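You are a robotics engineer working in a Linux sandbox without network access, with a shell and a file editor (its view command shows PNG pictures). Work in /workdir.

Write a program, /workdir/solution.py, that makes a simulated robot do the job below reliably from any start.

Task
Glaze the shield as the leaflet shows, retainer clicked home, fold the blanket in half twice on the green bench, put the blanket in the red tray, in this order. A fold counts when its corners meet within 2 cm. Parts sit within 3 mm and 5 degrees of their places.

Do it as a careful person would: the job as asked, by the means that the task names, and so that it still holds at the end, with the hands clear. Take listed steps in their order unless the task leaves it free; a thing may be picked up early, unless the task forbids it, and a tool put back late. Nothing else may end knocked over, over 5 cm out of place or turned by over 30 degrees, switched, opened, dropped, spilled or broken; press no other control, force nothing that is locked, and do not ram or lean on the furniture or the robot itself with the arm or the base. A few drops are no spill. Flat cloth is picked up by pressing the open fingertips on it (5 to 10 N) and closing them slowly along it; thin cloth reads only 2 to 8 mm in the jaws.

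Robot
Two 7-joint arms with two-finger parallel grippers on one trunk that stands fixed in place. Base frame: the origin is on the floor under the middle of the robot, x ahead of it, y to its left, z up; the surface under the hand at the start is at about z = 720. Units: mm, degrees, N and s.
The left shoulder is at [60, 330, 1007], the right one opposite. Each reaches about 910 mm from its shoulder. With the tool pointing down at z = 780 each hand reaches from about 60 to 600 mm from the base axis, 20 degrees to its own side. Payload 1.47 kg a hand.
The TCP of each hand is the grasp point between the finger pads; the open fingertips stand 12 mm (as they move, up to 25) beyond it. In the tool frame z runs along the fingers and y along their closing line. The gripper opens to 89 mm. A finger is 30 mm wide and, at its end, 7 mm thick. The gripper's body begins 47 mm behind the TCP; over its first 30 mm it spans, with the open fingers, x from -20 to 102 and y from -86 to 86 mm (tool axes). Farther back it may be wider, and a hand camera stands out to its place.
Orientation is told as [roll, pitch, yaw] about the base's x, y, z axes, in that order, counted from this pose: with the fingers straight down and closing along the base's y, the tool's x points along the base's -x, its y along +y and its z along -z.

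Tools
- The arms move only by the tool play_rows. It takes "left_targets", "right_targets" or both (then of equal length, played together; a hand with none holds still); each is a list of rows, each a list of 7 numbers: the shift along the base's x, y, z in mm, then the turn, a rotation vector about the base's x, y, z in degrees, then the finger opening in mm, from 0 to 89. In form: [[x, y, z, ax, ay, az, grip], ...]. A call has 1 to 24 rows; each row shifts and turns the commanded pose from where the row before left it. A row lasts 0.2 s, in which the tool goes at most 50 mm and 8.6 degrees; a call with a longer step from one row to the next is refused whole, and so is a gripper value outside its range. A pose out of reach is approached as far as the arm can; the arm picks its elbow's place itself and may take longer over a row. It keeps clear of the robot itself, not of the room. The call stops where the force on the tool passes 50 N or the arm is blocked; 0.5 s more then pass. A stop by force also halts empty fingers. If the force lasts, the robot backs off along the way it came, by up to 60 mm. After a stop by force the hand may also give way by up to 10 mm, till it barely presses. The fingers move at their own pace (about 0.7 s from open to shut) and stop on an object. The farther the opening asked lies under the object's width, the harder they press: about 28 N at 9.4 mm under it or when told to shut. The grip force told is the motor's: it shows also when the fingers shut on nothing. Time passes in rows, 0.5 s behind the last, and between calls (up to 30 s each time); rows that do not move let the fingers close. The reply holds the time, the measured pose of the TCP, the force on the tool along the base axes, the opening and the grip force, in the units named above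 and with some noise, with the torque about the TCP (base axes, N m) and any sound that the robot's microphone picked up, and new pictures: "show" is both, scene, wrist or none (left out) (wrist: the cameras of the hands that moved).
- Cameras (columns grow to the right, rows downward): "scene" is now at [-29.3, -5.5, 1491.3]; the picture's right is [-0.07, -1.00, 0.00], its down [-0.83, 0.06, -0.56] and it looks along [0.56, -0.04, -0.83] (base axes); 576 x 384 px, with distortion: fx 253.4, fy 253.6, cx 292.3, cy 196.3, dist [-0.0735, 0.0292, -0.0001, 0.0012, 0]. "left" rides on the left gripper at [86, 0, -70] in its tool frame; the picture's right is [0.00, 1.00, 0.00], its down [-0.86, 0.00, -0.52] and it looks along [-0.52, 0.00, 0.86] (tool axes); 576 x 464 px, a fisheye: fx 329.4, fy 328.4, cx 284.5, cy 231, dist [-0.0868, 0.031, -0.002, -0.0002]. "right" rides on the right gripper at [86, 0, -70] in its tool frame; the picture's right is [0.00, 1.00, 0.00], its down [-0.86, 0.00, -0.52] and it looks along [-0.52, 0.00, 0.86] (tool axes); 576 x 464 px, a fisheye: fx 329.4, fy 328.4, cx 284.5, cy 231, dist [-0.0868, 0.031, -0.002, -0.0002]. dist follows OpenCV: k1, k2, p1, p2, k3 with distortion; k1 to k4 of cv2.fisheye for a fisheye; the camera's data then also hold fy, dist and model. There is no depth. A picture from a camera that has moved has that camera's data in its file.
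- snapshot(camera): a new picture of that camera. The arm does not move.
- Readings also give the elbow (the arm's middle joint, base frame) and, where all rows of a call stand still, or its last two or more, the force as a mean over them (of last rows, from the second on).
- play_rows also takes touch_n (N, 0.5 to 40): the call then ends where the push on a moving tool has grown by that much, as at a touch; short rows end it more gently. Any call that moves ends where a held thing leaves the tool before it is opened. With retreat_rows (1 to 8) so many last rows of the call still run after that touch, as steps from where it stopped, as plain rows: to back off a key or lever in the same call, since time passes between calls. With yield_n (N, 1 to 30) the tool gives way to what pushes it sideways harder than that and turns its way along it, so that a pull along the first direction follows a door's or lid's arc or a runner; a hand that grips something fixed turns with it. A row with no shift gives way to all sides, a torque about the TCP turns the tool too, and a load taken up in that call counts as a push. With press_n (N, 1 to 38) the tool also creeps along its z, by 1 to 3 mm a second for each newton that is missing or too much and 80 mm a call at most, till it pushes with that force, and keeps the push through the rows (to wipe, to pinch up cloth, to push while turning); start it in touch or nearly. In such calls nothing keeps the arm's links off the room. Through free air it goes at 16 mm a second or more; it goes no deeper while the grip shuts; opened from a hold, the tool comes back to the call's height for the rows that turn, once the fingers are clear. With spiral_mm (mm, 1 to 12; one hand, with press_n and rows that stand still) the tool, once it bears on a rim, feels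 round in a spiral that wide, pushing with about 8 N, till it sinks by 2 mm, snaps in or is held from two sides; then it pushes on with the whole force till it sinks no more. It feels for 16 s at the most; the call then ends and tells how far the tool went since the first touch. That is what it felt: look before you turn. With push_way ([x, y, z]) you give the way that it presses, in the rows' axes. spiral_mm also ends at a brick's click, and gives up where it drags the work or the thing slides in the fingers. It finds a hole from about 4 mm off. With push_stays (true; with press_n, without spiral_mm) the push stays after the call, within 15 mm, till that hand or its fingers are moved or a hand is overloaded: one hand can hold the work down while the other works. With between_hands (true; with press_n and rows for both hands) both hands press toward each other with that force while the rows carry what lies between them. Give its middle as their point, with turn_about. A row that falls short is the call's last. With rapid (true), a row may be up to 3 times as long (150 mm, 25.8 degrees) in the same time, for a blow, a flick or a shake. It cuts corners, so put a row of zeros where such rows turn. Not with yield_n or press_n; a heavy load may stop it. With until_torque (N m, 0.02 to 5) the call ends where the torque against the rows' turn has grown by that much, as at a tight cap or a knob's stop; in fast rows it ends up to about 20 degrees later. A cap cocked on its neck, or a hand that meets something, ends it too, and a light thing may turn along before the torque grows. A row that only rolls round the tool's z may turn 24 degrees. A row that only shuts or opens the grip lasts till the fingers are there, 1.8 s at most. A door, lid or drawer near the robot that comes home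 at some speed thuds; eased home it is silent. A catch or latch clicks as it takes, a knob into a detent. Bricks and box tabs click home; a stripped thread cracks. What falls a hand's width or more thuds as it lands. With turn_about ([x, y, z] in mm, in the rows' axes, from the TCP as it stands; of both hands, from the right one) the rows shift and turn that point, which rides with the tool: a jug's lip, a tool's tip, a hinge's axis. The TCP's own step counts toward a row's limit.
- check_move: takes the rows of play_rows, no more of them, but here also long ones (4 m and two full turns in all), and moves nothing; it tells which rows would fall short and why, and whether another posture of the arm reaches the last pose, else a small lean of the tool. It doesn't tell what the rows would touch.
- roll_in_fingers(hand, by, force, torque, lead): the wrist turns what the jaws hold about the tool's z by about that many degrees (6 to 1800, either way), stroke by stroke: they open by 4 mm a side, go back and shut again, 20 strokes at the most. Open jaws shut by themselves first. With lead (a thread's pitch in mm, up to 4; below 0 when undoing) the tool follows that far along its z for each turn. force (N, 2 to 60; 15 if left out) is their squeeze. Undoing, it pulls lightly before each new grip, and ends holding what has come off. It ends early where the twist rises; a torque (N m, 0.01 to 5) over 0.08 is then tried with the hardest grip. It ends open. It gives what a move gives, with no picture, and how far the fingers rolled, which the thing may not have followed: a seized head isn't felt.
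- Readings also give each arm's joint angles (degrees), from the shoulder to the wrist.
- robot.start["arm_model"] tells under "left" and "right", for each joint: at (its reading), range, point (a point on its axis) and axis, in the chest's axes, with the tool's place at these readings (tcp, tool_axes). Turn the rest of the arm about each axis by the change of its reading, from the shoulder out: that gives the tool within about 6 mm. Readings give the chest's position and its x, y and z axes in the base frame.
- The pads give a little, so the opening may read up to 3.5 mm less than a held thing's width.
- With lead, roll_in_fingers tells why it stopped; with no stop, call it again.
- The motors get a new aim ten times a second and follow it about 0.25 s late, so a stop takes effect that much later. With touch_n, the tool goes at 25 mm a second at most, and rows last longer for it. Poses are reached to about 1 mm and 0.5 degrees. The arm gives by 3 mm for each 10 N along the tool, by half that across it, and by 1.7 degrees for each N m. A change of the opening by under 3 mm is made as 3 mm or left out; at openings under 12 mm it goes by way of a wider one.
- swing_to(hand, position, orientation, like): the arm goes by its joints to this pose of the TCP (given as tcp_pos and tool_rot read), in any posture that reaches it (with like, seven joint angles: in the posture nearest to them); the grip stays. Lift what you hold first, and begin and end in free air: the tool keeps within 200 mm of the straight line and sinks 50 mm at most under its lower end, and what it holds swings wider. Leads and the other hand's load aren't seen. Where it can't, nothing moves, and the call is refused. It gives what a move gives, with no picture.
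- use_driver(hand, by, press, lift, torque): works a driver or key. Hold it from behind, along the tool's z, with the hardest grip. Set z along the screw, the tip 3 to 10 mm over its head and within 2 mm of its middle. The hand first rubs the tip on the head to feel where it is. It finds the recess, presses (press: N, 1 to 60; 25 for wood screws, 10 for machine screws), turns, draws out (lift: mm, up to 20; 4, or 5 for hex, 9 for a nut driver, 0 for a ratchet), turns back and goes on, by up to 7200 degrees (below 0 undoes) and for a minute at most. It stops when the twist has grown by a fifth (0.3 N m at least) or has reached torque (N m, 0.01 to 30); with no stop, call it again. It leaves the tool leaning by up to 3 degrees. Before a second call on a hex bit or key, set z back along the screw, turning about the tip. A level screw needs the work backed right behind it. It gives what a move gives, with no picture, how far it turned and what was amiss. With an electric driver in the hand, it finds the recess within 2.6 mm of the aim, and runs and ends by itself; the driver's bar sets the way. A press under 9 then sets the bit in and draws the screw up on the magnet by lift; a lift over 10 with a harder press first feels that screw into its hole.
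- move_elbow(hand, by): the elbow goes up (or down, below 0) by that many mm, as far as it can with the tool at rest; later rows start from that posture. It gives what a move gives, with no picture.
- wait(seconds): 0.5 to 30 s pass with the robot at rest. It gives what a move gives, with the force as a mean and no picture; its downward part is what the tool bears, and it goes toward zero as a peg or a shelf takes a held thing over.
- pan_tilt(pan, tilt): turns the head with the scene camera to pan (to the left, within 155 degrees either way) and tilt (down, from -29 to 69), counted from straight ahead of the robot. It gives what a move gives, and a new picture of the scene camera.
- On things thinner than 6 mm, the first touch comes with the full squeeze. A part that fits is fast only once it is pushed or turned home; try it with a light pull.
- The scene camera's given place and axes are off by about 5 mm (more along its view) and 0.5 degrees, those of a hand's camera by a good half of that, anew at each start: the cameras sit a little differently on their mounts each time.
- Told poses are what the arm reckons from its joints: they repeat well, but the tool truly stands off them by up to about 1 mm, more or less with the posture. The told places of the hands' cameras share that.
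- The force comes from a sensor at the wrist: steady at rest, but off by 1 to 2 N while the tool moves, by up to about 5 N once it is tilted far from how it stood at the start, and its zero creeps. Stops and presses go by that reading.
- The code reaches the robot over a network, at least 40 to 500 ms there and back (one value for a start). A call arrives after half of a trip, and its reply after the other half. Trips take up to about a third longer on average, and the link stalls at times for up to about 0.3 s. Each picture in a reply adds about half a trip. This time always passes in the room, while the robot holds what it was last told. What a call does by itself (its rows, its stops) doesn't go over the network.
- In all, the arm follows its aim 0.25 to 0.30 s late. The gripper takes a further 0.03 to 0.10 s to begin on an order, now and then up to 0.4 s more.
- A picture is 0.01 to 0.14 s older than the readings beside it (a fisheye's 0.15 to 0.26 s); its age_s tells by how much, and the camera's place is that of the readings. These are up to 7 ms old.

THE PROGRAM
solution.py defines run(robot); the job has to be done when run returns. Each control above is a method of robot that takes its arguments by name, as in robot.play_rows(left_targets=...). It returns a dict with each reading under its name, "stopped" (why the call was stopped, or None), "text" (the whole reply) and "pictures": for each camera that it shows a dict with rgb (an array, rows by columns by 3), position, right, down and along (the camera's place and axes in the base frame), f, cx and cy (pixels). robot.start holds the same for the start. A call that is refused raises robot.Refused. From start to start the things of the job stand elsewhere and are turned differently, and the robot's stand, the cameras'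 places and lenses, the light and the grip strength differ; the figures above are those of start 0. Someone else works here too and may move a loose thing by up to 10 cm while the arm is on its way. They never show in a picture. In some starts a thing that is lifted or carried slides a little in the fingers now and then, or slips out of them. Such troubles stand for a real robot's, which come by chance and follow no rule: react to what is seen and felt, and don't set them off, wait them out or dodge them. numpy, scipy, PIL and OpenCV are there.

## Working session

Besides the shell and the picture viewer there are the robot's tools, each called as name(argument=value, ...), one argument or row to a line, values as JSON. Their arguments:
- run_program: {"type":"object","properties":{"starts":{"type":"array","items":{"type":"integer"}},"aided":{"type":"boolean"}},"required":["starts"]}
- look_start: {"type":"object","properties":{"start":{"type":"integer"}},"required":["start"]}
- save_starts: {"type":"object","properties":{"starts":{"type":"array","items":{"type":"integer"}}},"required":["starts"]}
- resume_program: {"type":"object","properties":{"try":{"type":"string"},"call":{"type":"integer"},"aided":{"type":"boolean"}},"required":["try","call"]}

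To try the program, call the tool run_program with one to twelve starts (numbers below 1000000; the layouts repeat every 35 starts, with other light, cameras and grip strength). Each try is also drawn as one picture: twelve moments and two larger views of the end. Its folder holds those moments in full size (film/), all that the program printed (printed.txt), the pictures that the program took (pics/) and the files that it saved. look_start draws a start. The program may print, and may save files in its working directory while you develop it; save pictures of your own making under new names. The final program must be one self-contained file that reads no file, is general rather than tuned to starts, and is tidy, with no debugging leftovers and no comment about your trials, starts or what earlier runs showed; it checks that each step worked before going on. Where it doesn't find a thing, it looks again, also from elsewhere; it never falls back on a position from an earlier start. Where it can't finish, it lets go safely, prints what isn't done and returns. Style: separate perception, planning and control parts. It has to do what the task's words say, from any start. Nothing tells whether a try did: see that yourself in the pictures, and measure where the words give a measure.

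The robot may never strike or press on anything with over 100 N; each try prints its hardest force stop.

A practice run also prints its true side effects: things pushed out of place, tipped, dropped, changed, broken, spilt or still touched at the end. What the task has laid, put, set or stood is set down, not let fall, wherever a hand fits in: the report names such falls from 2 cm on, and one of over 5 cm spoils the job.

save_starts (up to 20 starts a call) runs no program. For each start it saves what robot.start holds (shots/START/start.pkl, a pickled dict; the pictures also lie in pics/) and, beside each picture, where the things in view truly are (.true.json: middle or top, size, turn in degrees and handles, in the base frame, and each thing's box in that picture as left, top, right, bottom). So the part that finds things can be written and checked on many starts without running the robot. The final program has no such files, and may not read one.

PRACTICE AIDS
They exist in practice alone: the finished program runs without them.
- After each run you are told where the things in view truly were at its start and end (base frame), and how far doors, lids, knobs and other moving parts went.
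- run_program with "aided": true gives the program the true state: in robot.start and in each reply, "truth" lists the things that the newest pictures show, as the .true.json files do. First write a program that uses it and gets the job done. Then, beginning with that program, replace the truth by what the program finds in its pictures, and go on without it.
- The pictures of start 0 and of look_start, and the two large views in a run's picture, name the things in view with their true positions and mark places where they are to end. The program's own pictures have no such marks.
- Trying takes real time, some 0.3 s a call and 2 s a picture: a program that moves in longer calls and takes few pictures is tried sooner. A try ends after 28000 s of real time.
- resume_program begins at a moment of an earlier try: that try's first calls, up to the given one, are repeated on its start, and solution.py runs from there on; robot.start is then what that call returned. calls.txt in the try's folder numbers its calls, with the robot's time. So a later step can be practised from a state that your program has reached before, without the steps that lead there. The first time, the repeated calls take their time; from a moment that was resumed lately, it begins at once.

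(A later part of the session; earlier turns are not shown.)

```bash
cd /workdir; diff src_bak_038/j_fold.py src/j_fold.py; diff src_bak_038/g_clplan.py src/g_clplan.py; cat my/cs.py; cat my/pk2.py; cat my/st2.py
```

```text
6,10c6
<     UNTWIST = 1
<     BACK = 0
<     INSET = 27
<     DELTA = 3
<     SHORT = 1
---
>     PATIENCE = 3600.0
18a15,19
>     def mind_time(self):
>         self.spy("turn")
>         if self.hands.reply["time_s"] > self.PATIENCE:
>             raise Trouble("the blanket could not be folded neatly in time")
> 
23c24
<         """A picture from high above the bench, by the camera of the nearer hand if none is named."""
---
>         """A picture from high above the bench; if no hand is named, by the calibrated left camera where it reaches."""
25c26
<             hand = "left" if place[1] > 0 else "right"
---
>             hand, place = ("left", (place[0], max(place[1], 30))) if place[1] > -100 else ("right", place)
72c73
<     def pinch(self, hand, grip, yaw, tries=3):
---
>     def pinch(self, hand, grip):
74c75,76
<         for attempt in range(tries):
---
>         yaw = closing_yaw(hand, grip, HANG_YAWS[hand])
>         for deeper in (0, 4, 8):
78,79c80,81
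<             yaw += wrap(heading(grip.inward) + 90 - yaw, 180)
<             if self.close_on({hand: pinch_pose(hand, grip, yaw, 4 * attempt)}):
---
>             yaw += wrap(closing_yaw(hand, grip, yaw) - yaw, 180)
>             if self.close_on({hand: pinch_pose(hand, grip, yaw, deeper)}):
82a85,96
>     def pinch_one_ply(self, hand, corner, outline):
>         """Pinches up a corner; where a second ply comes with it, the upper ply's edge beside it instead."""
>         held = self.pinch(hand, corner)
>         for distance in (80, 130):
>             if held and self.hands.width(hand) > ONE_PLY:
>                 grip = edge_beside(outline, corner, self.hands.tips(OTHER[hand]), distance)
>                 note("peel", grip.xy, grip_cost(hand, grip, self.layout))
>                 if grip_cost(hand, grip, self.layout) < UNFIT:
>                     self.let_go(hand)
>                     held = self.pinch(hand, grip)
>         return held
> 
132c146
<             self.pinch(hand, grip, closing_yaw(hand, grip, HANG_YAWS[hand]))
---
>             self.pinch(hand, grip)
167a182,187
>     def drape(self, yaws):
>         """Hangs the blanket between the hands and draws it over the bench's edge; tells whether both kept it."""
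>         span = self.hang(390, yaws, 30, 130)
>         way = (-55, 390, 30), (-55, 240, 30), (60, 180, 30), (345, 120, 25), (375, 30, 12)
>         return bool(span) and self.sway(span, yaws, *way)
> 
171,172c191,192
<         for turn in range(24):
<             self.spy("turn")
---
>         for turn in itertools.count():
>             self.mind_time()
178c198
<             holder, free, grip = holders[0], OTHER[holders[0]], None
---
>             holder, free, corner = holders[0], OTHER[holders[0]], None
183,184c203,204
<                 grip = choose_neighbour(free, outline, self.layout, hands.tips(holder))
<                 self.spy("survey", outline, [] if grip is None else [grip])
---
>                 corner = choose_neighbour(free, outline, self.layout, hands.tips(holder))
>                 self.spy("survey", outline, [] if corner is None else [corner])
189,198c209,216
<             yaws = {**HANG_YAWS, holder: HANG_YAWS[holder] * (1 if grip is None or not self.UNTWIST else 3)}
<             keeper, grip = (holder, self.draw_out(holder)) if grip is None else (free, grip)
<             draped = False
<             if grip is not None and self.pinch(free, grip, closing_yaw(free, grip, HANG_YAWS[free])):
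<                 span = self.hang(390, yaws, 30, 130)
<                 draped = span and self.sway(span, yaws, (-55, 390, 30), (-55, 240, 30), (60, 180, 30), (345, 120, 25),
<                                             (375, 30, 12))
<                 if draped:
<                     self.let_go(OTHER[keeper])
<         raise Trouble("the blanket could not be spread")
---
>             if corner is None:
>                 tip = self.draw_out(holder)
>                 draped = tip is not None and self.pinch(free, tip) and self.drape(HANG_YAWS)
>             else:
>                 untwisted = {**HANG_YAWS, holder: 270.0 * SIDE[holder]}
>                 draped = self.pinch_one_ply(free, corner, outline) and self.drape(untwisted)
>             if draped:
>                 self.let_go(free if corner is None else holder)
242c260
<     def crease(self, hand, grip, inward=(0.0, 0.0)):
---
>     def crease(self, hand, grip):
245d262
<         pose = pinch_pose(hand, grip, closing_yaw(hand, grip, 135 * SIDE[hand]))
247,250c264,266
<         self.touch(hand, pose, PINCH_OPENING)
<         widths = PINCH_OPENING * np.array([3, 3, 2, 1, 0, 0, 0, 0, 0, 0, 0, 1, 2, 3, 3]) / 3
<         hands.play({hand: [[*np.multiply(inward, (before - width) / 2), 0, 0, 0, 0, width]
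<                            for before, width in zip(widths, widths[1:])]}, press_n=7)
---
>         self.touch(hand, pinch_pose(hand, grip, closing_yaw(hand, grip, 135 * SIDE[hand])), PINCH_OPENING)
>         thirds = (3, 2, 1, 0, 0, 0, 0, 0, 0, 0, 1, 2, 3, 3)
>         hands.play({hand: [[0] * 6 + [PINCH_OPENING * third / 3] for third in thirds]}, press_n=7)
252d267
<         self.spy("creased")
289a305,312
>     def lies_flat(self, corner):
>         """Looks at the near left corner from outside, from where a tip that stands up seems to be missing."""
>         self.park("right")
>         outline = Outline(self.overview(corner + (-50, 50), "left", 190), Grid(corner, 170, 1.0), self.layout)
>         self.spy("survey", outline)
>         note("ear", outline.found and outline.cut_at(corner))
>         return outline.found and outline.cut_at(corner) < 7.5
> 
293,301c316,317
<         for _ in range(12):
<             self.spy("turn")
<             if end is None:
<                 end, turned = self.spread(), False
<                 if not self.SHORT:
<                     end = self.clear_sides(end)
<                     if end is not None:
<                         self.lay_open(end)
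<                         end = None if self.free_hands() else self.survey().end(180)
---
>         while True:
>             self.mind_time()
303a320
>                 end, turned = self.spread(), False
314,322c331,333
<             if not turned and middle_grips(outline):
<                 corner = corner_grip(outline.end(180), "left")
<                 self.crease("left", corner, corner.inward)
<                 outline = self.survey()
<                 grips = middle_grips(outline)
<                 if grips and not hindered(grips, self.layout):
<                     return grips
<             end = outline.end(180)
<         raise Trouble("the blanket could not be laid flat")
---
>             end, grips = outline.end(180), None if turned else middle_grips(outline)
>             if grips and not hindered(grips, self.layout) and self.lies_flat(end.corners["left"]):
>                 return grips
363c374
<         for inset in self.INSET + np.array([0, 6]):
---
>         for inset in (27, 33):
365c376
<             centre = strip.centre + (inset - 20) / 2 * towards(angle) + self.DELTA * towards(angle + 90)
---
>             centre = strip.centre + (inset - 20) / 2 * towards(angle) + 3 * towards(angle + 90)
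376c387
<                              tandem_poses(layout.place(depth, start), 197, span, lean=self.BACK), step=35):
---
>                              tandem_poses(layout.place(depth, start), 197, span, lean=TRAIL_LEAN), step=35):
379,381c390,392
<         way = ((12, 174, 1), (80, 147, 1), (150, 102, 1), (235, 48, 1), (268, 24, 1), (270, 13, 1))
<         if not self.together(*(tandem_poses(layout.place(depth, start - ahead), height, span, lean=back * self.BACK)
<                                for ahead, height, back in way), step=30):
---
>         way = (12, 174), (80, 147), (150, 102), (235, 48), (268, 24), (270, 13)
>         if not self.together(*(tandem_poses(layout.place(depth, start - ahead), height, span, lean=TRAIL_LEAN)
>                                for ahead, height in way), step=30):
465,466c476,477
<         for attempt in range(6):
<             slack = 7 + 1.5 * attempt
---
>         for attempt in itertools.count():
>             slack = 7.5 + 0.5 * attempt
482d492
<         raise Trouble("the blanket is not folded neatly in the tray")
7a8
> ONE_PLY = 2.95
9a11
> TRAIL_LEAN = 35.0
51a54,60
> def edge_beside(outline, corner, other, distance):
>     """A grip this far from a corner, on the edge that leads away from the other hand."""
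>     index = np.linalg.norm(outline.rim - corner.xy, axis=1).argmin()
>     grips = [outline.edge_grip(index + way * int(distance / outline.SPACING), "side") for way in (-1, 1)]
>     return max(grips, key=lambda grip: np.linalg.norm(grip.xy - other[:2]))
> 
> 
93,97d101
< def corner_grip(end, hand):
<     inward = unit(end.sides[hand] + inward_of(end, hand))
<     return Grip(end.corners[hand] + 6 * inward, inward, "corner")
< 
< 
170a175,176
>     if not outline.found:
>         return None
173,174c179,180
<     neat = (np.abs(patch.size - (length + 13, BLANKET / 2 + 10)).max() < slack and patch.fill > 0.985 - 0.006 * slack)
<     return patch if neat else None
---
>     excess = np.abs(patch.size - (1.02 * length + 6, BLANKET / 2 + 10)) / (0.6 + 0.8 * length / BLANKET, 1)
>     return patch if excess.max() < slack and patch.fill > 0.985 - 0.0055 * slack else None
"""compact cloth story: cs.py batch [starts]"""
import sys,glob,re,ast,numpy as np
b=sys.argv[1]
for d in sorted(glob.glob('/workdir/runs/%s_start*'%b),key=lambda d:int(d.split('start')[-1])):
    k=d.split('start')[-1]
    if sys.argv[2:] and k not in sys.argv[2:]: continue
    out=[]; L=open(d+'/log.txt').read().split('\n'); last=None; ends=0; w=0
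    for l in L:
        m=re.match(r'## (\w+) call (\d+) t (\S+) w (\d+) (\[\[.*?\]\]) (\[.*?\])',l)
        if m: last=np.array(ast.literal_eval(m.group(5))); call=m.group(2); w=m.group(4); g=ast.literal_eval(m.group(6))
        if l.startswith('GLAZED'): out.append('glazed '+l[-16:])
        elif l.startswith('end '): out.append('e%.0f'%float(l.split()[1]))
        elif l.startswith('square'): out.append('\n   #%s w%s sq %s z%s d%d'%(call,w,re.sub(r'\s+',' ',l[7:]),(last[:,2]-720).tolist(),g[4]-g[5]))
        elif l.startswith('patch'): out.append('\n      #%s w%s %s gaps %s z%s'%(call,w,l,g,(last[:,2]-720).tolist()))
        elif l.startswith(('ear','peel','ROUND','clear','no room','ledge','FINISHED','CRASH')): out.append(' '.join(l.split()[:4 if l[0]=='R' else 2]))
        elif l.startswith('## smoothed'): out.append('SMOOTH')
    print(k,' '.join(out))
"""corner offsets by layer: pk2.py batches"""
import sys,glob,re,ast,numpy as np
np.set_printoptions(precision=0,suppress=True,linewidth=200)
for b in sys.argv[1:]:
  for d in sorted(glob.glob('/workdir/runs/%s_start*'%b),key=lambda d:int(d.split('start')[-1])):
    L=open(d+'/log.txt').read().split('\n'); order=None; stage=0; gr=[]; ear=None; seq=[]
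    for l in L:
        m=re.match(r'## (\w+) call (\d+) t (\S+) w (\d+) (\[\[.*?\]\]) (\[.*?\])',l)
        if m: last=np.array(ast.literal_eval(m.group(5)),float); call=m.group(2)
        if l.startswith('square'):
            c=last-last.mean(0); near=np.argsort(c[:,0])[:2]; far=np.argsort(c[:,0])[2:]
            NL,NR=near[np.argsort(-c[near,1])]; FL,FR=far[np.argsort(-c[far,1])]
            order=[NL,FL,FR,NR]; stage=0; gr=[]; z0=last[order,2]-720
        if l.startswith('pinch') and stage==1: gr.append([float(x) for x in re.findall(r'\], ([\d.]+)\)',l)])
        if l.startswith('patch') and order:
            stage+=1; c=last[order]; 
            if stage==1: s1='F1 L%s R%s'%((c[0]-c[1])[:2],(c[3]-c[2])[:2])
            else:
                D=np.linalg.norm(c[:,None]-c[None],axis=2)
                if stage==2: print('\n'+d[-12:],call,'NL=%d'%order[0],z0,s1,gr[-2:],end='')
                print('\n     ',l[6:],'rel FL:',*[(c[k]-c[1]) for k in (0,2,3)],'max3d %.0f'%D.max(),'xy %.0f'%np.linalg.norm(c[:,None,:2]-c[None,:,:2],axis=2).max(),end='')
print()
import sys,glob,re,ast,numpy as np
np.set_printoptions(precision=0,suppress=True,linewidth=200)
for b in sys.argv[1:]:
  for d in sorted(glob.glob('/workdir/runs/%s_start*'%b),key=lambda d:int(d.split('start')[-1])):
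    L=open(d+'/log.txt').read().split('\n'); order=None; stage=0
    for l in L:
        m=re.match(r'## (\w+) call (\d+) t (\S+) w (\d+) (\[\[.*?\]\]) (\[.*?\])(.*)',l)
        if m: last=np.array(ast.literal_eval(m.group(5)),float); call=m.group(2)
        if l.startswith('square'):
            c=last-last.mean(0); near=np.argsort(c[:,0])[:2]; far=np.argsort(c[:,0])[2:]
            NL,NR=near[np.argsort(-c[near,1])]; FL,FR=far[np.argsort(-c[far,1])]
            order=[NL,FL,FR,NR]; stage=0
        if l.startswith('patch'): 
            stage+=1
            if stage==1: mid=(last[order[0],1]+last[order[3],1])/2,(last[order[1],1]+last[order[2],1])/2; print('\n'+d[-12:],end=' ')
            if stage==2: print('end',last[order,1]-last[order[1],1],end='')
        if stage==1 and l.startswith('pinch'):
            P=re.findall(r"\('(\w+)', (\[.*?\]), \[.*?\], ([\d.]+)\)",l)
            P={h:(ast.literal_eval(p),w) for h,p,w in P}
            if len(P)==2: print('[%s %s %+d %+d]'%(P['left'][1],P['right'][1],P['left'][0][1]-mid[1],P['right'][0][1]-mid[0]),end=' ')
        if stage==1 and m and m.group(1)=='lifted': print('liftz',last[order,2]-720,end=' ')
        if stage==1 and m and m.group(1)=='placed':
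            t=[np.array([float(x) for x in s.split()]) for s in re.findall(r'\[(.*?)\]',m.group(7))]
            print('placed',last[order,1]-[t[1][1],t[0][1],t[0][1],t[1][1]],end=' ')
print()
```

```bash
cd /workdir; python3 my/cs.py 041 2>&1 | cut -c1-220 | head -230
```

```text
92 glazed 0)] 191.60 w 360 e0 e394 
   #190 w1991 sq [391.7 396.4 388.7 396.9] [1.4 2.7 3.7 1.5] z[4, 15, 1, 11] d2 ear 10.85 
   #235 w2272 sq [377.3 400.1 398. 397.6] [2.4 4.4 8.4 6.4] z[1, 1, 1, 5] d0 ear 1.39 
      #250 w2461 patch [405.6 204.6] 0.972 gaps [5, 389, 4, 393, 394, 388] z[3, 3, 4, 1] SMOOTH 
      #280 w2870 patch [210.1 208. ] 0.957 gaps [17, 16, 5, 1, 6, 18] z[1, 1, 6, 2] ROUND 0 True True ledge 5.90 
      #305 w3111 patch [205.6 204.7] 0.958 gaps [12, 15, 5, 10, 5, 20] z[6, 6, 12, 8] FINISHED 3113
93 glazed 0)] 185.30 w 359 e0 e0 e394 
   #197 w2101 sq [390. 397.3 391. 394.9] [1.3 4.3 3.1 7.1] z[1, 1, 1, 13] d-2 ear 8.57 
   #238 w2477 sq [376.2 401.8 397.9 396.5] [0.9 1.3 8.6 6.3] z[4, 2, 4, 1] d2 ear 2.25 
      #253 w2570 patch [405.1 204.6] 0.965 gaps [3, 395, 4, 395, 397, 393] z[1, 4, 7, 1] SMOOTH SMOOTH ROUND 0 True False e0 e0 e0 e0 e0 e0 no room no room no room no room no room no room no room no room no room no room 
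94 glazed 0)] 229.40 w 431 e0 e390 
   #187 w1737 sq [390.5 398.3 397.5 394.8] [6.9 2.7 3.7 3.1] z[5, 3, 1, 2] d9 ear 4.41 
      #202 w1941 patch [403.8 205.1] 0.965 gaps [398, 6, 389, 8, 397, 390] z[1, 1, 2, 3] SMOOTH 
      #232 w2334 patch [212.  210.4] 0.949 gaps [23, 28, 11, 5, 16, 24] z[1, 1, 1, 4] ROUND 0 True True ledge 5.70 
      #257 w2597 patch [205.6 203.7] 0.958 gaps [14, 23, 10, 7, 15, 13] z[5, 5, 5, 9] FINISHED 2599
95 glazed 0)] 182.20 w 371 e0 e394 
   #178 w1743 sq [388.4 395.3 387.6 393.3] [0.6 3.8 4.3 7.9] z[1, 1, 3, 12] d-7 ear 8.77 
   #230 w2178 sq [390.1 393.5 393.6 395.4] [ 5.5 2.6 28.8 4. ] z[1, 7, 1, 1] d62 
   #291 w2670 sq [387.9 395.1 394.3 395.6] [6.2 3.4 4.8 7.3] z[1, 8, 3, 22] d14 ear 16.26 
   #342 w3069 sq [377.5 397.5 396.3 393.8] [ 3.1 1.9 29.8 6.1] z[1, 11, 1, 1] d57 
   #410 w3496 sq [389.6 395.6 395.2 395.5] [12.2 3.2 5.6 8.6] z[1, 1, 2, 28] d17 ear 23.28 
   #461 w3880 sq [367.9 396.2 395.9 394.1] [ 1.6 1.7 31.2 6.2] z[1, 10, 1, 1] d56 e0 e0 peel [462.1 peel [498.5 e0 e0 e392 FINISHED 4875
96 glazed 0)] 257.90 w 502 e0 e309 e394 
   #202 w2128 sq [390.1 397.9 396.5 394.9] [5.2 2.7 4.7 1.9] z[1, 2, 2, 12] d8 ear 2.25 
      #217 w2200 patch [403.6 205.3] 0.968 gaps [8, 389, 4, 395, 396, 388] z[1, 5, 6, 1] 
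      #237 w2586 patch [207.2 206.2] 0.960 gaps [5, 15, 13, 7, 19, 7] z[3, 7, 1, 2] ROUND 0 True True ledge 6.10 
      #264 w2844 patch [206.  203.2] 0.969 gaps [5, 7, 11, 5, 12, 6] z[8, 11, 5, 6] FINISHED 2847
97 glazed 0)] 263.80 w 524 e0 e392 
   #215 w2102 sq [394. 391. 349.7 387.5] [22.8 4. 1.2 14. ] z[1, 1, 1, 17] d-11 
   #265 w2517 sq [376.6 399. 399.7 396.6] [ 2.1 1. 24.5 2.1] z[5, 6, 1, 9] d21 
   #318 w2904 sq [391.5 394.1 388.5 394.9] [4.4 1.5 3.2 6.4] z[1, 1, 1, 1] d1 ear 7.76 
   #370 w3327 sq [369.6 401.6 399.1 397.2] [ 0.7 1.3 11.2 3.5] z[4, 9, 1, 11] d17 e0 peel [482.9 peel [502.9 e0 e0 e394 
   #490 w4463 sq [393.6 395.3 395.6 395.5] [9. 6.3 3.4 3. ] z[3, 1, 1, 13] d6 ear 9.30 
   #542 w4788 sq [390.6 396.1 392.3 396. ] [4.6 2.4 7.6 4.4] z[1, 5, 4, 1] d1 ear 3.57 
      #557 w4916 patch [402.5 205.3] 0.971 gaps [395, 2, 392, 7, 394, 393] z[8, 7, 1, 7] 
      #577 w5124 patch [208.5 207. ] 0.976 gaps [8, 4, 4, 11, 8, 8] z[10, 1, 6, 12] ROUND 0 True True ledge 7.20 
      #606 w5318 patch [208.4 206.6] 0.946 gaps [6, 11, 7, 12, 5, 16] z[15, 5, 10, 18] FINISHED 5320
98 glazed 0)] 257.50 w 510 e0 e0 e393 
   #207 w2085 sq [392.5 399.4 417.8 365.6] [ 8.9 4.5 24.9 4.6] z[4, 14, 1, 2] d35 
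   #257 w2473 sq [390.7 396.6 392.4 394.8] [ 2.6 3.7 18.7 2.4] z[5, 1, 6, 1] d42 
   #311 w2848 sq [391.5 398.1 411.1 374.3] [12.8 3.2 17.7 2.1] z[3, 21, 1, 6] d36 
   #362 w3249 sq [390. 403.2 395.7 395.5] [2.8 3.2 9.3 3.8] z[3, 1, 5, 1] d7 ear 3.31 
      #377 w3390 patch [405.  205.5] 0.966 gaps [395, 5, 393, 5, 398, 390] z[2, 10, 14, 1] SMOOTH SMOOTH ROUND 0 True False e0 e0 e396 
   #499 w4465 sq [393.6 401.1 391.9 399.1] [ 4.7 14.2 5.1 5.8] z[3, 21, 1, 2] d20 
   #548 w4742 sq [369.1 401.9 393.2 400.9] [ 3.8 1. 5. 22.2] z[3, 1, 5, 4] d33 FINISHED 4943
99 glazed 0)] 218.60 w 453 e0 e392 
   #183 w1767 sq [386.2 398.3 395. 396.1] [8.2 3.7 5.5 8.6] z[1, 1, 1, 12] d14 ear 8.57 
   #233 w2200 sq [371.8 401.3 400.5 395.9] [ 1.6 2.8 33.2 6.3] z[1, 6, 1, 1] d62 e0 e395 
   #312 w3061 sq [389.1 398.2 397.2 393.2] [4.4 6.7 5.8 7.5] z[1, 2, 3, 15] d14 ear 4.26 
      #327 w3177 patch [403.6 205.7] 0.964 gaps [395, 5, 383, 13, 396, 382] z[2, 1, 4, 16] SMOOTH SMOOTH ROUND 0 True False e0 e0 e393 
   #452 w4371 sq [388.4 395.7 393.4 397.8] [6. 7.2 7.1 7.9] z[1, 1, 1, 5] d8 ear 5.04 
      #467 w4475 patch [403.9 205.5] 0.957 gaps [2, 394, 7, 385, 392, 387] z[3, 1, 5, 7] SMOOTH SMOOTH ROUND 1 True False FINISHED 4884
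109 glazed 0)] 267.40 w 513 e0 e394 
   #225 w1718 sq [391.9 399.8 389.5 397.2] [1.2 3.8 3. 6.8] z[2, 4, 2, 6] d0 ear 7.31 
      #240 w1948 patch [404.1 204.8] 0.970 gaps [2, 396, 7, 389, 396, 389] z[4, 1, 1, 7] 
      #260 w2150 patch [207.7 207.3] 0.958 gaps [14, 9, 7, 12, 19, 6] z[1, 2, 5, 20] ROUND 0 True True ledge 5.20 
      #288 w2487 patch [204.  203.7] 0.970 gaps [9, 7, 9, 7, 16, 2] z[5, 6, 11, 22] FINISHED 2489
110 glazed 0)] 245.20 w 461 e0 e390 
   #193 w1638 sq [387.4 395.9 396.6 396.1] [3.4 5.9 6.8 6.1] z[1, 1, 2, 10] d-3 ear 4.89 
      #208 w1794 patch [403.6 204.6] 0.963 gaps [4, 396, 6, 387, 392, 391] z[2, 1, 1, 10] 
      #228 w2130 patch [207.  205.5] 0.969 gaps [16, 5, 6, 16, 21, 5] z[1, 1, 3, 18] ROUND 0 True True ledge 5.20 
      #253 w2461 patch [204.1 203.7] 0.970 gaps [11, 3, 7, 8, 14, 4] z[5, 5, 8, 22] FINISHED 2463
111 glazed 0)] 305.00 w 567 e0 e361 e393 
   #227 w2236 sq [391.9 393. 398.1 390.3] [7. 5.5 4.5 4.8] z[9, 1, 4, 7] d1 ear 5.36 
      #242 w2426 patch [406.5 205.9] 0.961 gaps [3, 394, 8, 384, 391, 387] z[12, 6, 1, 8] 
      #263 w2740 patch [207. 207.] 0.959 gaps [8, 9, 3, 14, 17, 7] z[1, 1, 1, 16] ROUND 0 True True ledge 6.50 
      #291 w3059 patch [205.3 204.1] 0.963 gaps [8, 5, 5, 11, 12, 3] z[5, 5, 6, 21] FINISHED 3063
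122 glazed 0)] 178.70 w 366 e0 e393 clear ['left'] e0 e395 
   #222 w2283 sq [392.2 396. 394.6 396.4] [9. 5.9 5.8 9.8] z[1, 1, 1, 2] d9 ear 5.16 
      #237 w2451 patch [402.  203.4] 0.971 gaps [395, 2, 384, 12, 396, 383] z[2, 1, 2, 5] 
      #257 w2706 patch [210.  205.5] 0.958 gaps [5, 10, 5, 9, 13, 9] z[6, 2, 1, 8] ROUND 0 True True ledge 6.40 
      #282 w2989 patch [207.6 199.7] 0.948 gaps [4, 6, 5, 11, 9, 8] z[10, 7, 5, 10] FINISHED 2991
```

```bash
cd /workdir; python3 my/pk2.py 041; python3 my/st2.py 041 | cut -c1-260
```

```text
/041_start92 280 NL=2 [1. 5. 1. 1.] F1 L[-4.  1.] R[-2.  5.] [[4.0, 6.9], [5.6, 4.3]]
      [210.1 208. ] 0.957 rel FL: [-5. -2.  4.] [ 1. -1. -1.] [ -1. -18.  -1.] max3d 18 xy 18
      [205.6 204.7] 0.958 rel FL: [5. 3. 4.] [10.  4. -2.] [13. 16. -2.] max3d 21 xy 21
/041_start94 232 NL=3 [2. 5. 3. 1.] F1 L[ 0. -8.] R[-6.  1.] [[6.7, 4.0], [4.0, 5.2]]
      [212.  210.4] 0.949 rel FL: [ 1. -5.  3.] [23.  5.  0.] [  4. -16.   0.] max3d 28 xy 28
      [205.6 203.7] 0.958 rel FL: [-3.  7.  4.] [-14.  -1.   0.] [ 3. 15.  0.] max3d 23 xy 23
/041_start96 237 NL=1 [ 2.  1. 12.  2.] F1 L[-5. -7.] R[-4. -1.] [[4.2, 7.2], [4.2, 6.5]]
      [207.2 206.2] 0.960 rel FL: [-4. -4.  4.] [ 3. -7. -1.] [ -3. -19.  -2.] max3d 19 xy 19
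      [206.  203.2] 0.969 rel FL: [2. 5. 3.] [-4.  3. -2.] [ 3. 12. -3.] max3d 13 xy 12
/041_start97 577 NL=0 [1. 1. 4. 5.] F1 L[-7.  2.] R[-2. -1.] [[4.0, 6.8], [5.2, 4.8]]
      [208.5 207. ] 0.976 rel FL: [-11.  -2.  -2.] [-3. -3. -6.] [ -4.  -7. -11.] max3d 14 xy 11
      [208.4 206.6] 0.946 rel FL: [12.  3. -3.] [ 7.  0. -8.] [ 14.   9. -13.] max3d 21 xy 17
041_start109 260 NL=3 [6. 2. 4. 2.] F1 L[-1. -7.] R[-2.  0.] [[5.9, 6.7], [4.1, 6.3]]
      [207.7 207.3] 0.958 rel FL: [ 2. -7. 15.] [ 8. -5. -3.] [  3. -19.  -4.] max3d 22 xy 19
      [204.  203.7] 0.970 rel FL: [-1.  9. 11.] [-3.  7. -5.] [ 1. 16. -6.] max3d 18 xy 16
041_start110 228 NL=3 [10.  2.  1.  1.] F1 L[-4. -5.] R[-1.  4.] [[5.2, 6.0], [4.0, 5.2]]
      [207.  205.5] 0.969 rel FL: [-4. -5. 15.] [ 1. -5. -2.] [ -2. -21.  -2.] max3d 23 xy 21
      [204.1 203.7] 0.970 rel FL: [ 0.  7. 14.] [ 2.  3. -3.] [ 5. 14. -3.] max3d 19 xy 15
041_start111 263 NL=3 [7. 4. 1. 9.] F1 L[-4. -7.] R[-1.  3.] [[4.1, 7.2], [4.1, 5.3]]
      [207. 207.] 0.959 rel FL: [-1. -3. 15.] [ 3. -9.  0.] [  0. -17.   0.] max3d 21 xy 17
      [205.3 204.1] 0.963 rel FL: [-4.  3. 15.] [-1.  5. -1.] [ 3. 12. -1.] max3d 20 xy 12
041_start122 257 NL=3 [2. 1. 1. 1.] F1 L[ -4. -12.] R[-2. -1.] [[4.0, 4.8], [5.2, 6.4]]
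      [210.  205.5] 0.958 rel FL: [-4. -9.  2.] [ 4. -4. -4.] [ -1. -13.  -5.] max3d 14 xy 13
      [207.6 199.7] 0.948 rel FL: [ 1. 11.  0.] [-3.  3. -3.] [-4.  9. -5.] max3d 11 xy 11

/041_start92 [4.0 2.3 +1 -2] [4.0 6.9 +1 -2] [5.6 4.3 +1 -2] liftz [40. 32. 28. 33.] placed [164. 165. 164. 147.] end [ -2.   0.  -1. -18.]
/041_start93 [5.1 2.6 +2 +0] [6.4 3.8 +2 +0] [3.8 3.8 +2 +0] [4.5 3.8 +2 +0] 
/041_start94 [5.2 2.3 +3 +5] [6.7 4.0 +3 +5] [4.0 5.2 +3 +5] liftz [42. 32. 22. 31.] placed [162. 167. 172. 151.] end [ -5.   0.   5. -16.]
/041_start96 [4.2 7.2 +3 +6] [4.2 6.5 +3 +6] liftz [38. 28. 30. 31.] placed [164. 169. 163. 150.] end [ -4.   0.  -7. -19.]
/041_start97 [4.0 6.8 +2 +2] [5.2 4.8 +2 +2] liftz [37. 35. 30. 29.] placed [162. 165. 162. 156.] end [-2.  0. -3. -7.]
/041_start98 [5.5 2.5 +3 +0] [6.5 2.5 +3 +0] [2.1 2.5 +169 -198] [2.5 2.5 +180 -191] 
/041_start99 [6.1 2.4 +4 -3] [6.7 2.4 +4 -3] [2.4 2.4 +203 -162] [2.9 1.9 +197 -172] 
/041_start99 [2.9 2.4 +3 -1] [6.4 2.4 +3 -1] 
041_start109 [5.9 6.7 -1 +3] [4.1 6.3 -1 +3] liftz [44. 28. 30. 32.] placed [160. 167. 162. 147.] end [ -7.   0.  -5. -19.]
041_start110 [5.2 6.0 +5 +4] [4.0 5.2 +5 +4] liftz [41. 30. 29. 34.] placed [162. 166. 161. 145.] end [ -5.   0.  -5. -21.]
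041_start111 [4.1 7.2 +5 +6] [4.1 5.3 +5 +6] liftz [41. 30. 31. 34.] placed [162. 165. 157. 148.] end [ -3.   0.  -9. -17.]
041_start122 [4.0 4.8 -1 +6] [5.2 6.4 -1 +6] liftz [43. 30. 30. 31.] placed [157. 166. 162. 153.] end [ -9.   0.  -4. -13.]
```

```bash
cd /workdir; python3 my/pk2.py 039 038 2>/dev/null | cut -c1-200; python3 my/st2.py 039 038 | cut -c1-260; ls runs | cut -c1-3 | uniq -c
```

```text
/039_start73 212 NL=3 [12.  2.  1.  1.] F1 L[-2. -6.] R[-4.  2.] [[4.0, 4.9], [4.0, 5.6]]
      [207.8 207.1] 0.961 rel FL: [ 0. -7. 22.] [11. -5.  0.] [  2. -18.   0.] max3d 25 xy 18
      [206.2 203.7] 0.969 rel FL: [ 0.  8. 18.] [-9.  1. -1.] [-2. 10. -1.] max3d 22 xy 11
/039_start74 189 NL=3 [6. 1. 1. 1.] F1 L[-2. -6.] R[-7. -2.] [[4.8, 4.8], [4.8, 5.5]]
      [207.4 205.8] 0.964 rel FL: [-2. -5.  8.] [  6. -11.   0.] [ -2. -15.  -1.] max3d 15 xy 15
      [208.9 205.1] 0.950 rel FL: [0. 4. 8.] [-1.  4. -1.] [12. 13. -2.] max3d 18 xy 18
/039_start76 239 NL=3 [1. 1. 3. 7.] F1 L[ -5. -12.] R[-2.  2.] [[4.1, 7.1], [5.1, 4.1]]
      [212.4 209.4] 0.939 rel FL: [ -3. -21.  -1.] [14.  5. -3.] [ 10. -12.  -5.] max3d 31 xy 31
/039_start81 291 NL=1 [1. 6. 1. 1.] F1 L[ -2. -10.] R[-5. -6.] [[5.2, 6.3], [4.8, 6.3]]
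      [209.7 209.1] 0.964 rel FL: [-2. -5.  3.] [ 6. -7. -1.] [ -1. -13.  -1.] max3d 13 xy 13
      [207.9 205.1] 0.966 rel FL: [-5.  6.  2.] [-5.  3. -1.] [ 0.  7. -2.] max3d 8 xy 8
/039_start83 289 NL=3 [8. 1. 1. 1.] F1 L[-3. -8.] R[-3. -2.] [[3.9, 4.8], [5.1, 5.1]]
      [205.5 205.5] 0.970 rel FL: [-3. -5. 10.] [ 3. -1. -1.] [ -1. -11.  -1.] max3d 13 xy 11
      [208.8 206.2] 0.963 rel FL: [1. 9. 9.] [ 0.  3. -1.] [ 2.  9. -2.] max3d 13 xy 9
/038_start71 278 NL=2 [1. 3. 1. 8.] F1 L[-4.  1.] R[-2.  2.] [[6.0, 6.8], [5.5, 6.0]]
      [210.  208.4] 0.965 rel FL: [-6.  0.  0.] [ 2. -5. -1.] [  0. -13.  -1.] max3d 14 xy 14
      [208.2 208. ] 0.964 rel FL: [2. 0. 2.] [ 0.  1. -1.] [ 6.  9. -2.] max3d 11 xy 11
/038_start74 287 NL=2 [1. 1. 1. 4.] F1 L[-1.  2.] R[-1.  2.] [[4.8, 4.1], [4.8, 4.4]]
      [217.5 216. ] 0.927 rel FL: [-18. -14.  10.] [-23. -19.   0.] [-27. -37.   0.] max3d 46 xy 46
/038_start76 247 NL=3 [2. 1. 1. 1.] F1 L[ -5. -13.] R[-3.  1.] [[5.4, 6.8], [5.4, 4.1]]
      [220.8 212.5] 0.928 rel FL: [-10. -18.   4.] [-12. -28.   0.] [-17. -43.   0.] max3d 46 xy 46
/038_start77 231 NL=1 [4. 3. 8. 1.] F1 L[-2. -8.] R[-4.  0.] [[6.6, 6.6], [6.2, 6.2]]
      [210. 207.] 0.962 rel FL: [-2. -6.  2.] [ 3. -2. -6.] [ -2. -15.  -6.] max3d 16 xy 15
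      [206.3 205.8] 0.971 rel FL: [-1.  6.  1.] [-1.  2. -8.] [ 4. 10. -8.] max3d 13 xy 11
/038_start79 266 NL=1 [2. 4. 5. 1.] F1 L[-1. -9.] R[-3. -2.] [[5.1, 7.3], [4.1, 4.3]]
      [205.7 205.6] 0.964 rel FL: [-2. -7.  5.] [ 5. -3. -1.] [  0. -14.  -1.] max3d 14 xy 14
      [207.4 205.5] 0.964 rel FL: [-3.  8.  6.] [ 2.  5. -2.] [ 3. 11. -2.] max3d 12 xy 11

/039_start73 [4.0 4.9 +1 +3] [4.0 5.6 +1 +3] liftz [44. 31. 30. 33.] placed [160. 165. 161. 148.] end [ -7.   0.  -5. -18.]
/039_start74 [4.8 4.8 +0 +2] [4.8 5.5 +0 +2] liftz [40. 28. 30. 30.] placed [165. 169. 158. 154.] end [ -5.   0. -11. -15.]
/039_start75 [4.8 2.2 -3 +2] [6.3 3.3 -3 +2] 
/039_start76 [4.1 7.1 +1 +6] [5.1 4.1 +1 +6] liftz [66. 40. 32. 33.] placed [132. 152. 157. 141.] end [-21.   0.   5. -12.]
/039_start81 [5.2 6.3 -1 +7] [4.8 6.3 -1 +7] liftz [38. 27. 29. 28.] placed [162. 167. 161. 154.] end [ -5.   0.  -7. -13.]
/039_start82 
/039_start83 [3.9 4.8 +0 +5] [5.1 5.1 +0 +5] liftz [42. 30. 29. 29.] placed [161. 166. 165. 155.] end [ -5.   0.  -1. -11.]
/039_start84 [6.0 2.4 +11 +2] [7.2 2.4 +11 +2] 
/038_start71 [6.0 6.8 +1 +1] [5.5 6.0 +1 +1] liftz [37. 32. 29. 29.] placed [163. 164. 158. 150.] end [  0.   0.  -5. -13.]
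/038_start74 [4.8 4.1 +3 +0] [4.8 4.4 +3 +0] liftz [35. 19. 32. 35.] placed [165. 177. 158. 140.] end [-14.   0. -19. -37.]
/038_start75 [2.2 2.2 -2 +0] [4.1 3.3 -2 +0] 
/038_start76 [5.4 6.8 +1 +8] [5.4 4.1 +1 +8] liftz [36. 12. 31. 36.] placed [155. 163. 135. 130.] end [-18.   0. -28. -43.]
/038_start77 [6.6 6.6 +0 +5] [6.2 6.2 +0 +5] liftz [40. 29. 28. 30.] placed [160. 167. 165. 151.] end [ -6.   0.  -2. -15.]
/038_start79 [5.1 7.3 +4 +7] [4.1 4.3 +4 +7] liftz [41. 28. 29. 29.] placed [160. 169. 166. 153.] end [ -7.   0.  -3. -14.]
/038_start81 
      1 003
      1 004
      4 005
      7 006
     10 007
      6 008
      8 009
     12 010
     12 011
      4 012
     12 013
      1 014
      1 015
     12 016
      2 017
      2 018
      1 019
      4 020
      4 021
      1 022
      1 023
      1 024
      1 025
     12 026
      1 027
      1 028
     12 029
     12 030
      1 031
      1 032
      1 033
      1 034
      1 035
      1 036
      1 037
     12 038
     12 039
     12 040
     12 041
```

```bash
cd /workdir; for f in x_24 x_25 x_25b x_26 x_27 x_28 x_29; do echo "=== $f"; cat src/$f.py | cut -c1-240; done; for r in 031 032 033 034 035 036 037; do ls -d runs/${r}_*; done
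```

```text
=== x_24

class LedgeFolder(DevFolder):
    NEAR, FAR, LEAN = 12, 4, 38
    def shot(s, what):
        s.hands.play({h: [[0] * 6 + [s.hands.grip[h]]] * 2 for h in HANDS}, show='both'); s.spy(what)
    def grip_ledge(self, y):
        hands, place = self.hands, np.array([self.layout.front - 3, y])
        hands.travel("right", ledge_pose(place + (-38, 0), 90, WIDE), grip=WIDE)
        hands.go("right", *(ledge_pose(place + (depth, 0), height, WIDE)
                            for depth, height in ((-38, 4), (-22, -16), (-6, -32), (0, -30), (0, 3))), step=15, rest=1)
        hands.shut_along("right", {width: ledge_pose(place, 3, width) for width in (WIDE, 65, 50, 40, 30, 22, 14, 7)})
        note("ledge", hands.width("right"))
        return self.holding("right")
    def second_fold(self, strip):
        hands, layout = self.hands, self.layout
        near = strip.centre[0] - strip.size[1] / 2 + 5
        note('strip', strip)
        self.pull(np.array([near + 48, strip.centre[1]]), np.array([layout.front - OVERHANG - near, 0]))
        o = self.survey(30, 380); strip = o.patch
        note('strip', strip)
        y = strip.centre[1]; far = strip.centre[0] + strip.size[1] / 2 - 25
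        self.park("left")
        self.grip_ledge(y + self.NEAR)
        pose = reaching("left", at((far, y + self.FAR), BENCH_Z), 180, way=np.array([0, -1]), opening=PINCH_OPENING)
        hands.travel("left", pose.shifted(dz=110), grip=PINCH_OPENING)
        self.close_on({"left": pose}, lift=12)
        self.shot('gripped')
        span = far - layout.front + 3
        def poses(x, y, height, low):
            return {"left": reaching("left", at((x + span, y + self.FAR), BENCH_Z + height), 180, way=np.array([0, -1])),
                    "right": reaching("right", at((x, y + self.NEAR), BENCH_Z + height - low), -90, (self.LEAN, 0))}
        depth, start = min(145, 492 - layout.front), min(190, 270 - layout.middle)
        x = layout.front + depth; y0 = layout.middle + start
        self.together(poses(layout.front + 10, y, 45, 8), poses(layout.front + 50, y, 120, 18), poses(x, y0, 203, 18), step=35)
        self.shot('lifted')
        way = ((12, 176, 18), (80, 150, 16), (150, 104, 13), (235, 48, 8), (268, 24, 5), (272, 13, 3))
        self.together(*(poses(x, y0 - ahead, height, low) for ahead, height, low in way), step=30)
        self.spy("placed")
        self.let_go(*HANDS, opening=20)
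        return True
=== x_25

class LedgeFolder(DevFolder):
    NEAR, FAR, LEAN = 12, 4, 38
    def shot(s, what):
        s.hands.play({h: [[0] * 6 + [s.hands.grip[h]]] * 2 for h in HANDS}, show='both'); s.spy(what)
    def grip_ledge(self, y):
        hands, place = self.hands, np.array([self.layout.front - 3, y])
        hands.travel("right", ledge_pose(place + (-38, 0), 90, WIDE), grip=WIDE)
        hands.go("right", *(ledge_pose(place + (depth, 0), height, WIDE)
                            for depth, height in ((-38, 4), (-22, -16), (-6, -32), (0, -30), (0, 3))), step=15, rest=1)
        hands.shut_along("right", {width: ledge_pose(place, 3, width) for width in (WIDE, 65, 50, 40, 30, 22, 14, 7)})
        note("ledge", hands.width("right"))
        return self.holding("right")
    def second_fold(self, strip):
        hands, layout = self.hands, self.layout
        near = strip.centre[0] - strip.size[1] / 2 + 5
        note('strip', strip)
        self.pull(np.array([near + 48, strip.centre[1]]), np.array([layout.front - OVERHANG - near, 0]))
        o = self.survey(30, 380); strip = o.patch
        note('strip', strip)
        y = strip.centre[1]; far = strip.centre[0] + strip.size[1] / 2 - 25
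        self.park("left")
        self.grip_ledge(y + self.NEAR)
        pose = reaching("left", at((far, y + self.FAR), BENCH_Z), 180, way=np.array([0, -1]), opening=PINCH_OPENING)
        hands.travel("left", pose.shifted(dz=110), grip=PINCH_OPENING)
        self.close_on({"left": pose}, lift=12)
        self.shot('gripped')
        span = far - layout.front + 3
        def poses(x, y, height, low):
            return {"left": reaching("left", at((x + span, y + self.FAR), BENCH_Z + height), 180, way=np.array([0, -1])),
                    "right": reaching("right", at((x, y + self.NEAR), BENCH_Z + height - low), -90, (self.LEAN, 0))}
        depth, start = min(145, 492 - layout.front), min(190, 270 - layout.middle)
        x = layout.front + depth; y0 = layout.middle + start
        self.together(poses(layout.front + 10, y, 45, 8), poses(layout.front + 50, y, 120, 18), poses(x, y0, 203, 18), step=35)
        self.shot('lifted')
        way = ((12, 176, 18), (80, 150, 16), (150, 104, 13), (235, 48, 8), (268, 24, 5), (272, 13, 3))
        self.together(*(poses(x, y0 - ahead, height, low) for ahead, height, low in way), step=30)
        self.spy("placed")
        self.let_go(*HANDS, opening=20)
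        return True
def experiment(robot):
    H = Hands(robot); F = LedgeFolder(H); F.layout = Layout(385.6, 204.5, Patch(np.array([661.4, -406.8]), np.array([1.0, 0]), np.array([270., 270.]), 1))
    o = F.survey(30, 380)
    F.second_fold(o.patch); folded_patch(F.survey(60, 380), BLANKET / 2, 7)
run = guarded(experiment)
=== x_25b
def experiment(robot):
    H = Hands(robot); F = LedgeFolder(H); F.layout = Layout(385.6, 204.5, Patch(np.array([661.4, -406.8]), np.array([1.0, 0]), np.array([270., 270.]), 1))
    o = F.survey(30, 380)
    F.second_fold(o.patch); folded_patch(F.survey(60, 380), BLANKET / 2, 7)
run = guarded(experiment)
=== x_26
def experiment(robot):
    H = Hands(robot); F = DevFolder(H); F.layout = Layout(385.6, 204.5, Patch(np.array([661.4, -406.8]), np.array([1.0, 0]), np.array([270., 270.]), 1))
    F.DELTA, F.BACK = -1, 25
    o = F.survey(30, 380)
    F.second_fold(o.patch); folded_patch(F.survey(60, 380), BLANKET / 2, 7)
run = guarded(experiment)
=== x_27
def experiment(robot):
    H = Hands(robot); F = DevFolder(H); F.layout = Layout(385.6, 204.5, Patch(np.array([661.4, -406.8]), np.array([1.0, 0]), np.array([270., 270.]), 1))
    F.park('left'); opening = 45
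    for node, press in ((8, 20), (4, 20), (12, 20), (2, 20), (14, 20)):
        c = robot.corners(); k = (1, 2) if node >= 8 else (0, 3)
        e = c[list(k)].mean(0)
        y = e[1] - (16 - node) * 24.5 if node >= 8 else e[1] + node * 24.5
        x = 18 + 412 + (e[0] - 412) * abs(node - 8) / 8
        pose = reaching('right', np.array([x, y, BENCH_Z]), 0, opening=opening)
        H.travel('right', pose.shifted(dz=50), grip=opening); H.go('right', pose.shifted(dz=16))
        H.go('right', pose.shifted(dz=-8), step=5, touch_n=3)
        H.play({'right': [[0] * 6 + [w] for w in (45, 45, 45, 45, 30, 15, 0)]}, press_n=press, show='wrist')
        note(node, press, robot.n, H.width('right'), H.tips('right'), H.force('right'), robot.corners().astype(int).tolist())
        H.go('right', H.pose('right').shifted(dz=15), step=15, rest=2, show='wrist')
        note('lifted', robot.n, H.width('right'), robot.corners().astype(int).tolist())
        H.set_grip({'right': 45}); H.go('right', H.pose('right').shifted(dz=45))
run = guarded(experiment)
=== x_28
class TentFolder(DevFolder):
    RISE, FAR = 24, 8
    def shot(s, what):
        s.hands.play({h: [[0] * 6 + [s.hands.grip[h]]] * 2 for h in HANDS}, show='wrist'); s.spy(what); note([s.hands.width(h) for h in HANDS], [s.hands.force(h) for h in HANDS])
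    def take_both_plies(self, poses):
        hands = self.hands
        poses["left"] = poses["left"].shifted(self.FAR)
        hands.follow({hand: [pose.shifted(dz=70), pose.shifted(dz=16)] for hand, pose in poses.items()}, step=35)
        hands.go("right", poses["right"].shifted(dz=-8), step=5, touch_n=3)
        hands.rest("right", press_n=7, push_stays=True)
        self.gather({"left": poses["left"]}, PINCH_OPENING, self.RISE)
        self.shot('tent')
        hands.play({"right": [[0] * 6 + [width] for width in (30, 15, 0)]}, press_n=7)
        self.shot('closed')
        hands.follow({"right": [hands.pose("right").shifted(dz=12)], "left": [hands.pose("left").shifted(dz=12 - self.RISE)]}, step=15)
        self.shot("gripped")
        hands.set_grip(dict.fromkeys(HANDS, 44), rate=20, rest=0)
        self.gather(poses, 44, 12, press=10)
        self.shot("gripped")
        return True
def experiment(robot):
    H = Hands(robot); F = TentFolder(H); F.layout = Layout(385.6, 204.5, Patch(np.array([661.4, -406.8]), np.array([1.0, 0]), np.array([270., 270.]), 1))
    F.DELTA, F.BACK = 1, 25
    o = F.survey(30, 380)
    F.second_fold(o.patch); folded_patch(F.survey(60, 380), BLANKET / 2, 7)
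run = guarded(experiment)
=== x_29
class HumpFolder(DevFolder):
    RISE = 20
    def shot(s, what, hands=('right',)):
        s.hands.play({h: [[0] * 6 + [s.hands.grip[h]]] for h in hands}, show='wrist'); s.spy(what); note([s.hands.width(h) for h in HANDS])
    def grip_ledge(self, y):
        hands, place = self.hands, np.array([self.layout.front - 3, y])
        hands.travel("right", ledge_pose(place + (-38, 0), 90, WIDE), grip=WIDE)
        hands.go("right", *(ledge_pose(place + (depth, 0), height, WIDE)
                            for depth, height in ((-38, 4), (-22, -16), (-6, -32), (0, -30), (0, 3))), step=15, rest=1)
        hands.shut_along("right", {width: ledge_pose(place, 3, width) for width in (WIDE, 65, 50, 40, 30, 22, 14, 7)})
        note("ledge", hands.width("right"))
        return self.holding("right")
    def second_fold(self, strip):
        hands, layout = self.hands, self.layout
        near = strip.centre[0] - strip.size[1] / 2 + 5
        y = strip.centre[1] + 1
        self.pull(np.array([near + 48, y]), np.array([layout.front - OVERHANG - near, 0]))
        o = self.survey(30, 380); strip = o.patch
        note('strip', strip)
        far = strip.centre[0] + strip.size[1] / 2 - 20; y = strip.centre[1]
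        self.park("left")
        self.grip_ledge(y)
        hands.go("right", hands.pose("right").shifted(dz=self.RISE), step=10)
        pose = reaching("left", at((far, y), BENCH_Z), 180, way=np.array([0, -1]), opening=PINCH_OPENING)
        hands.travel("left", pose.shifted(dz=110), grip=PINCH_OPENING)
        self.close_on({"left": pose}, lift=6)
        hands.follow({h: [hands.pose(h).shifted(50)] for h in HANDS}, step=15)
        self.shot('raised')
        self.let_go("right", opening=20)
        span = strip.size[1] - 20 - 27
        centre = np.array([far + 50 - span / 2, y])
        poses = tandem_poses(centre, 0, span, 0, PINCH_OPENING)
        hands.travel("right", poses["right"].shifted(-40, 0, 110), grip=PINCH_OPENING)
        hands.go("right", poses["right"].shifted(dz=70), poses["right"].shifted(dz=24), step=35)
        self.shot('hump')
        self.gather({"right": poses["right"]}, PINCH_OPENING, 12)
        self.shot('gripped')
        hands.set_grip(dict.fromkeys(HANDS, 44), rate=20, rest=0)
        self.gather(poses, 44, 12, press=10)
        self.shot("gripped", HANDS)
        depth, start = min(225, 572 - layout.front), min(190, 270 - layout.middle)
        self.together(tandem_poses(centre, 100, span), tandem_poses(layout.place(depth, start), 197, span), step=35)
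        self.spy("lifted")
        way = ((12, 170, 0), (80, 147, 0), (150, 102, 0), (235, 48, 0.3), (268, 24, 0.7), (270, 13, 1))
        self.together(*(tandem_poses(layout.place(depth, start - ahead), height, span, lean=back * self.BACK) for ahead, height, back in way), step=30)
        self.spy("placed")
        self.let_go(*HANDS, opening=20)
        return True
def experiment(robot):
    H = Hands(robot); F = HumpFolder(H); F.layout = Layout(385.6, 204.5, Patch(np.array([661.4, -406.8]), np.array([1.0, 0]), np.array([270., 270.]), 1))
    F.DELTA, F.BACK = 1, 25
    o = F.survey(30, 380)
    F.second_fold(o.patch); folded_patch(F.survey(60, 380), BLANKET / 2, 7)
run = guarded(experiment)
runs/031_start50
runs/032_start50
runs/033_start50
runs/034_start50
runs/035_start50
runs/036_start50
runs/037_start50
```

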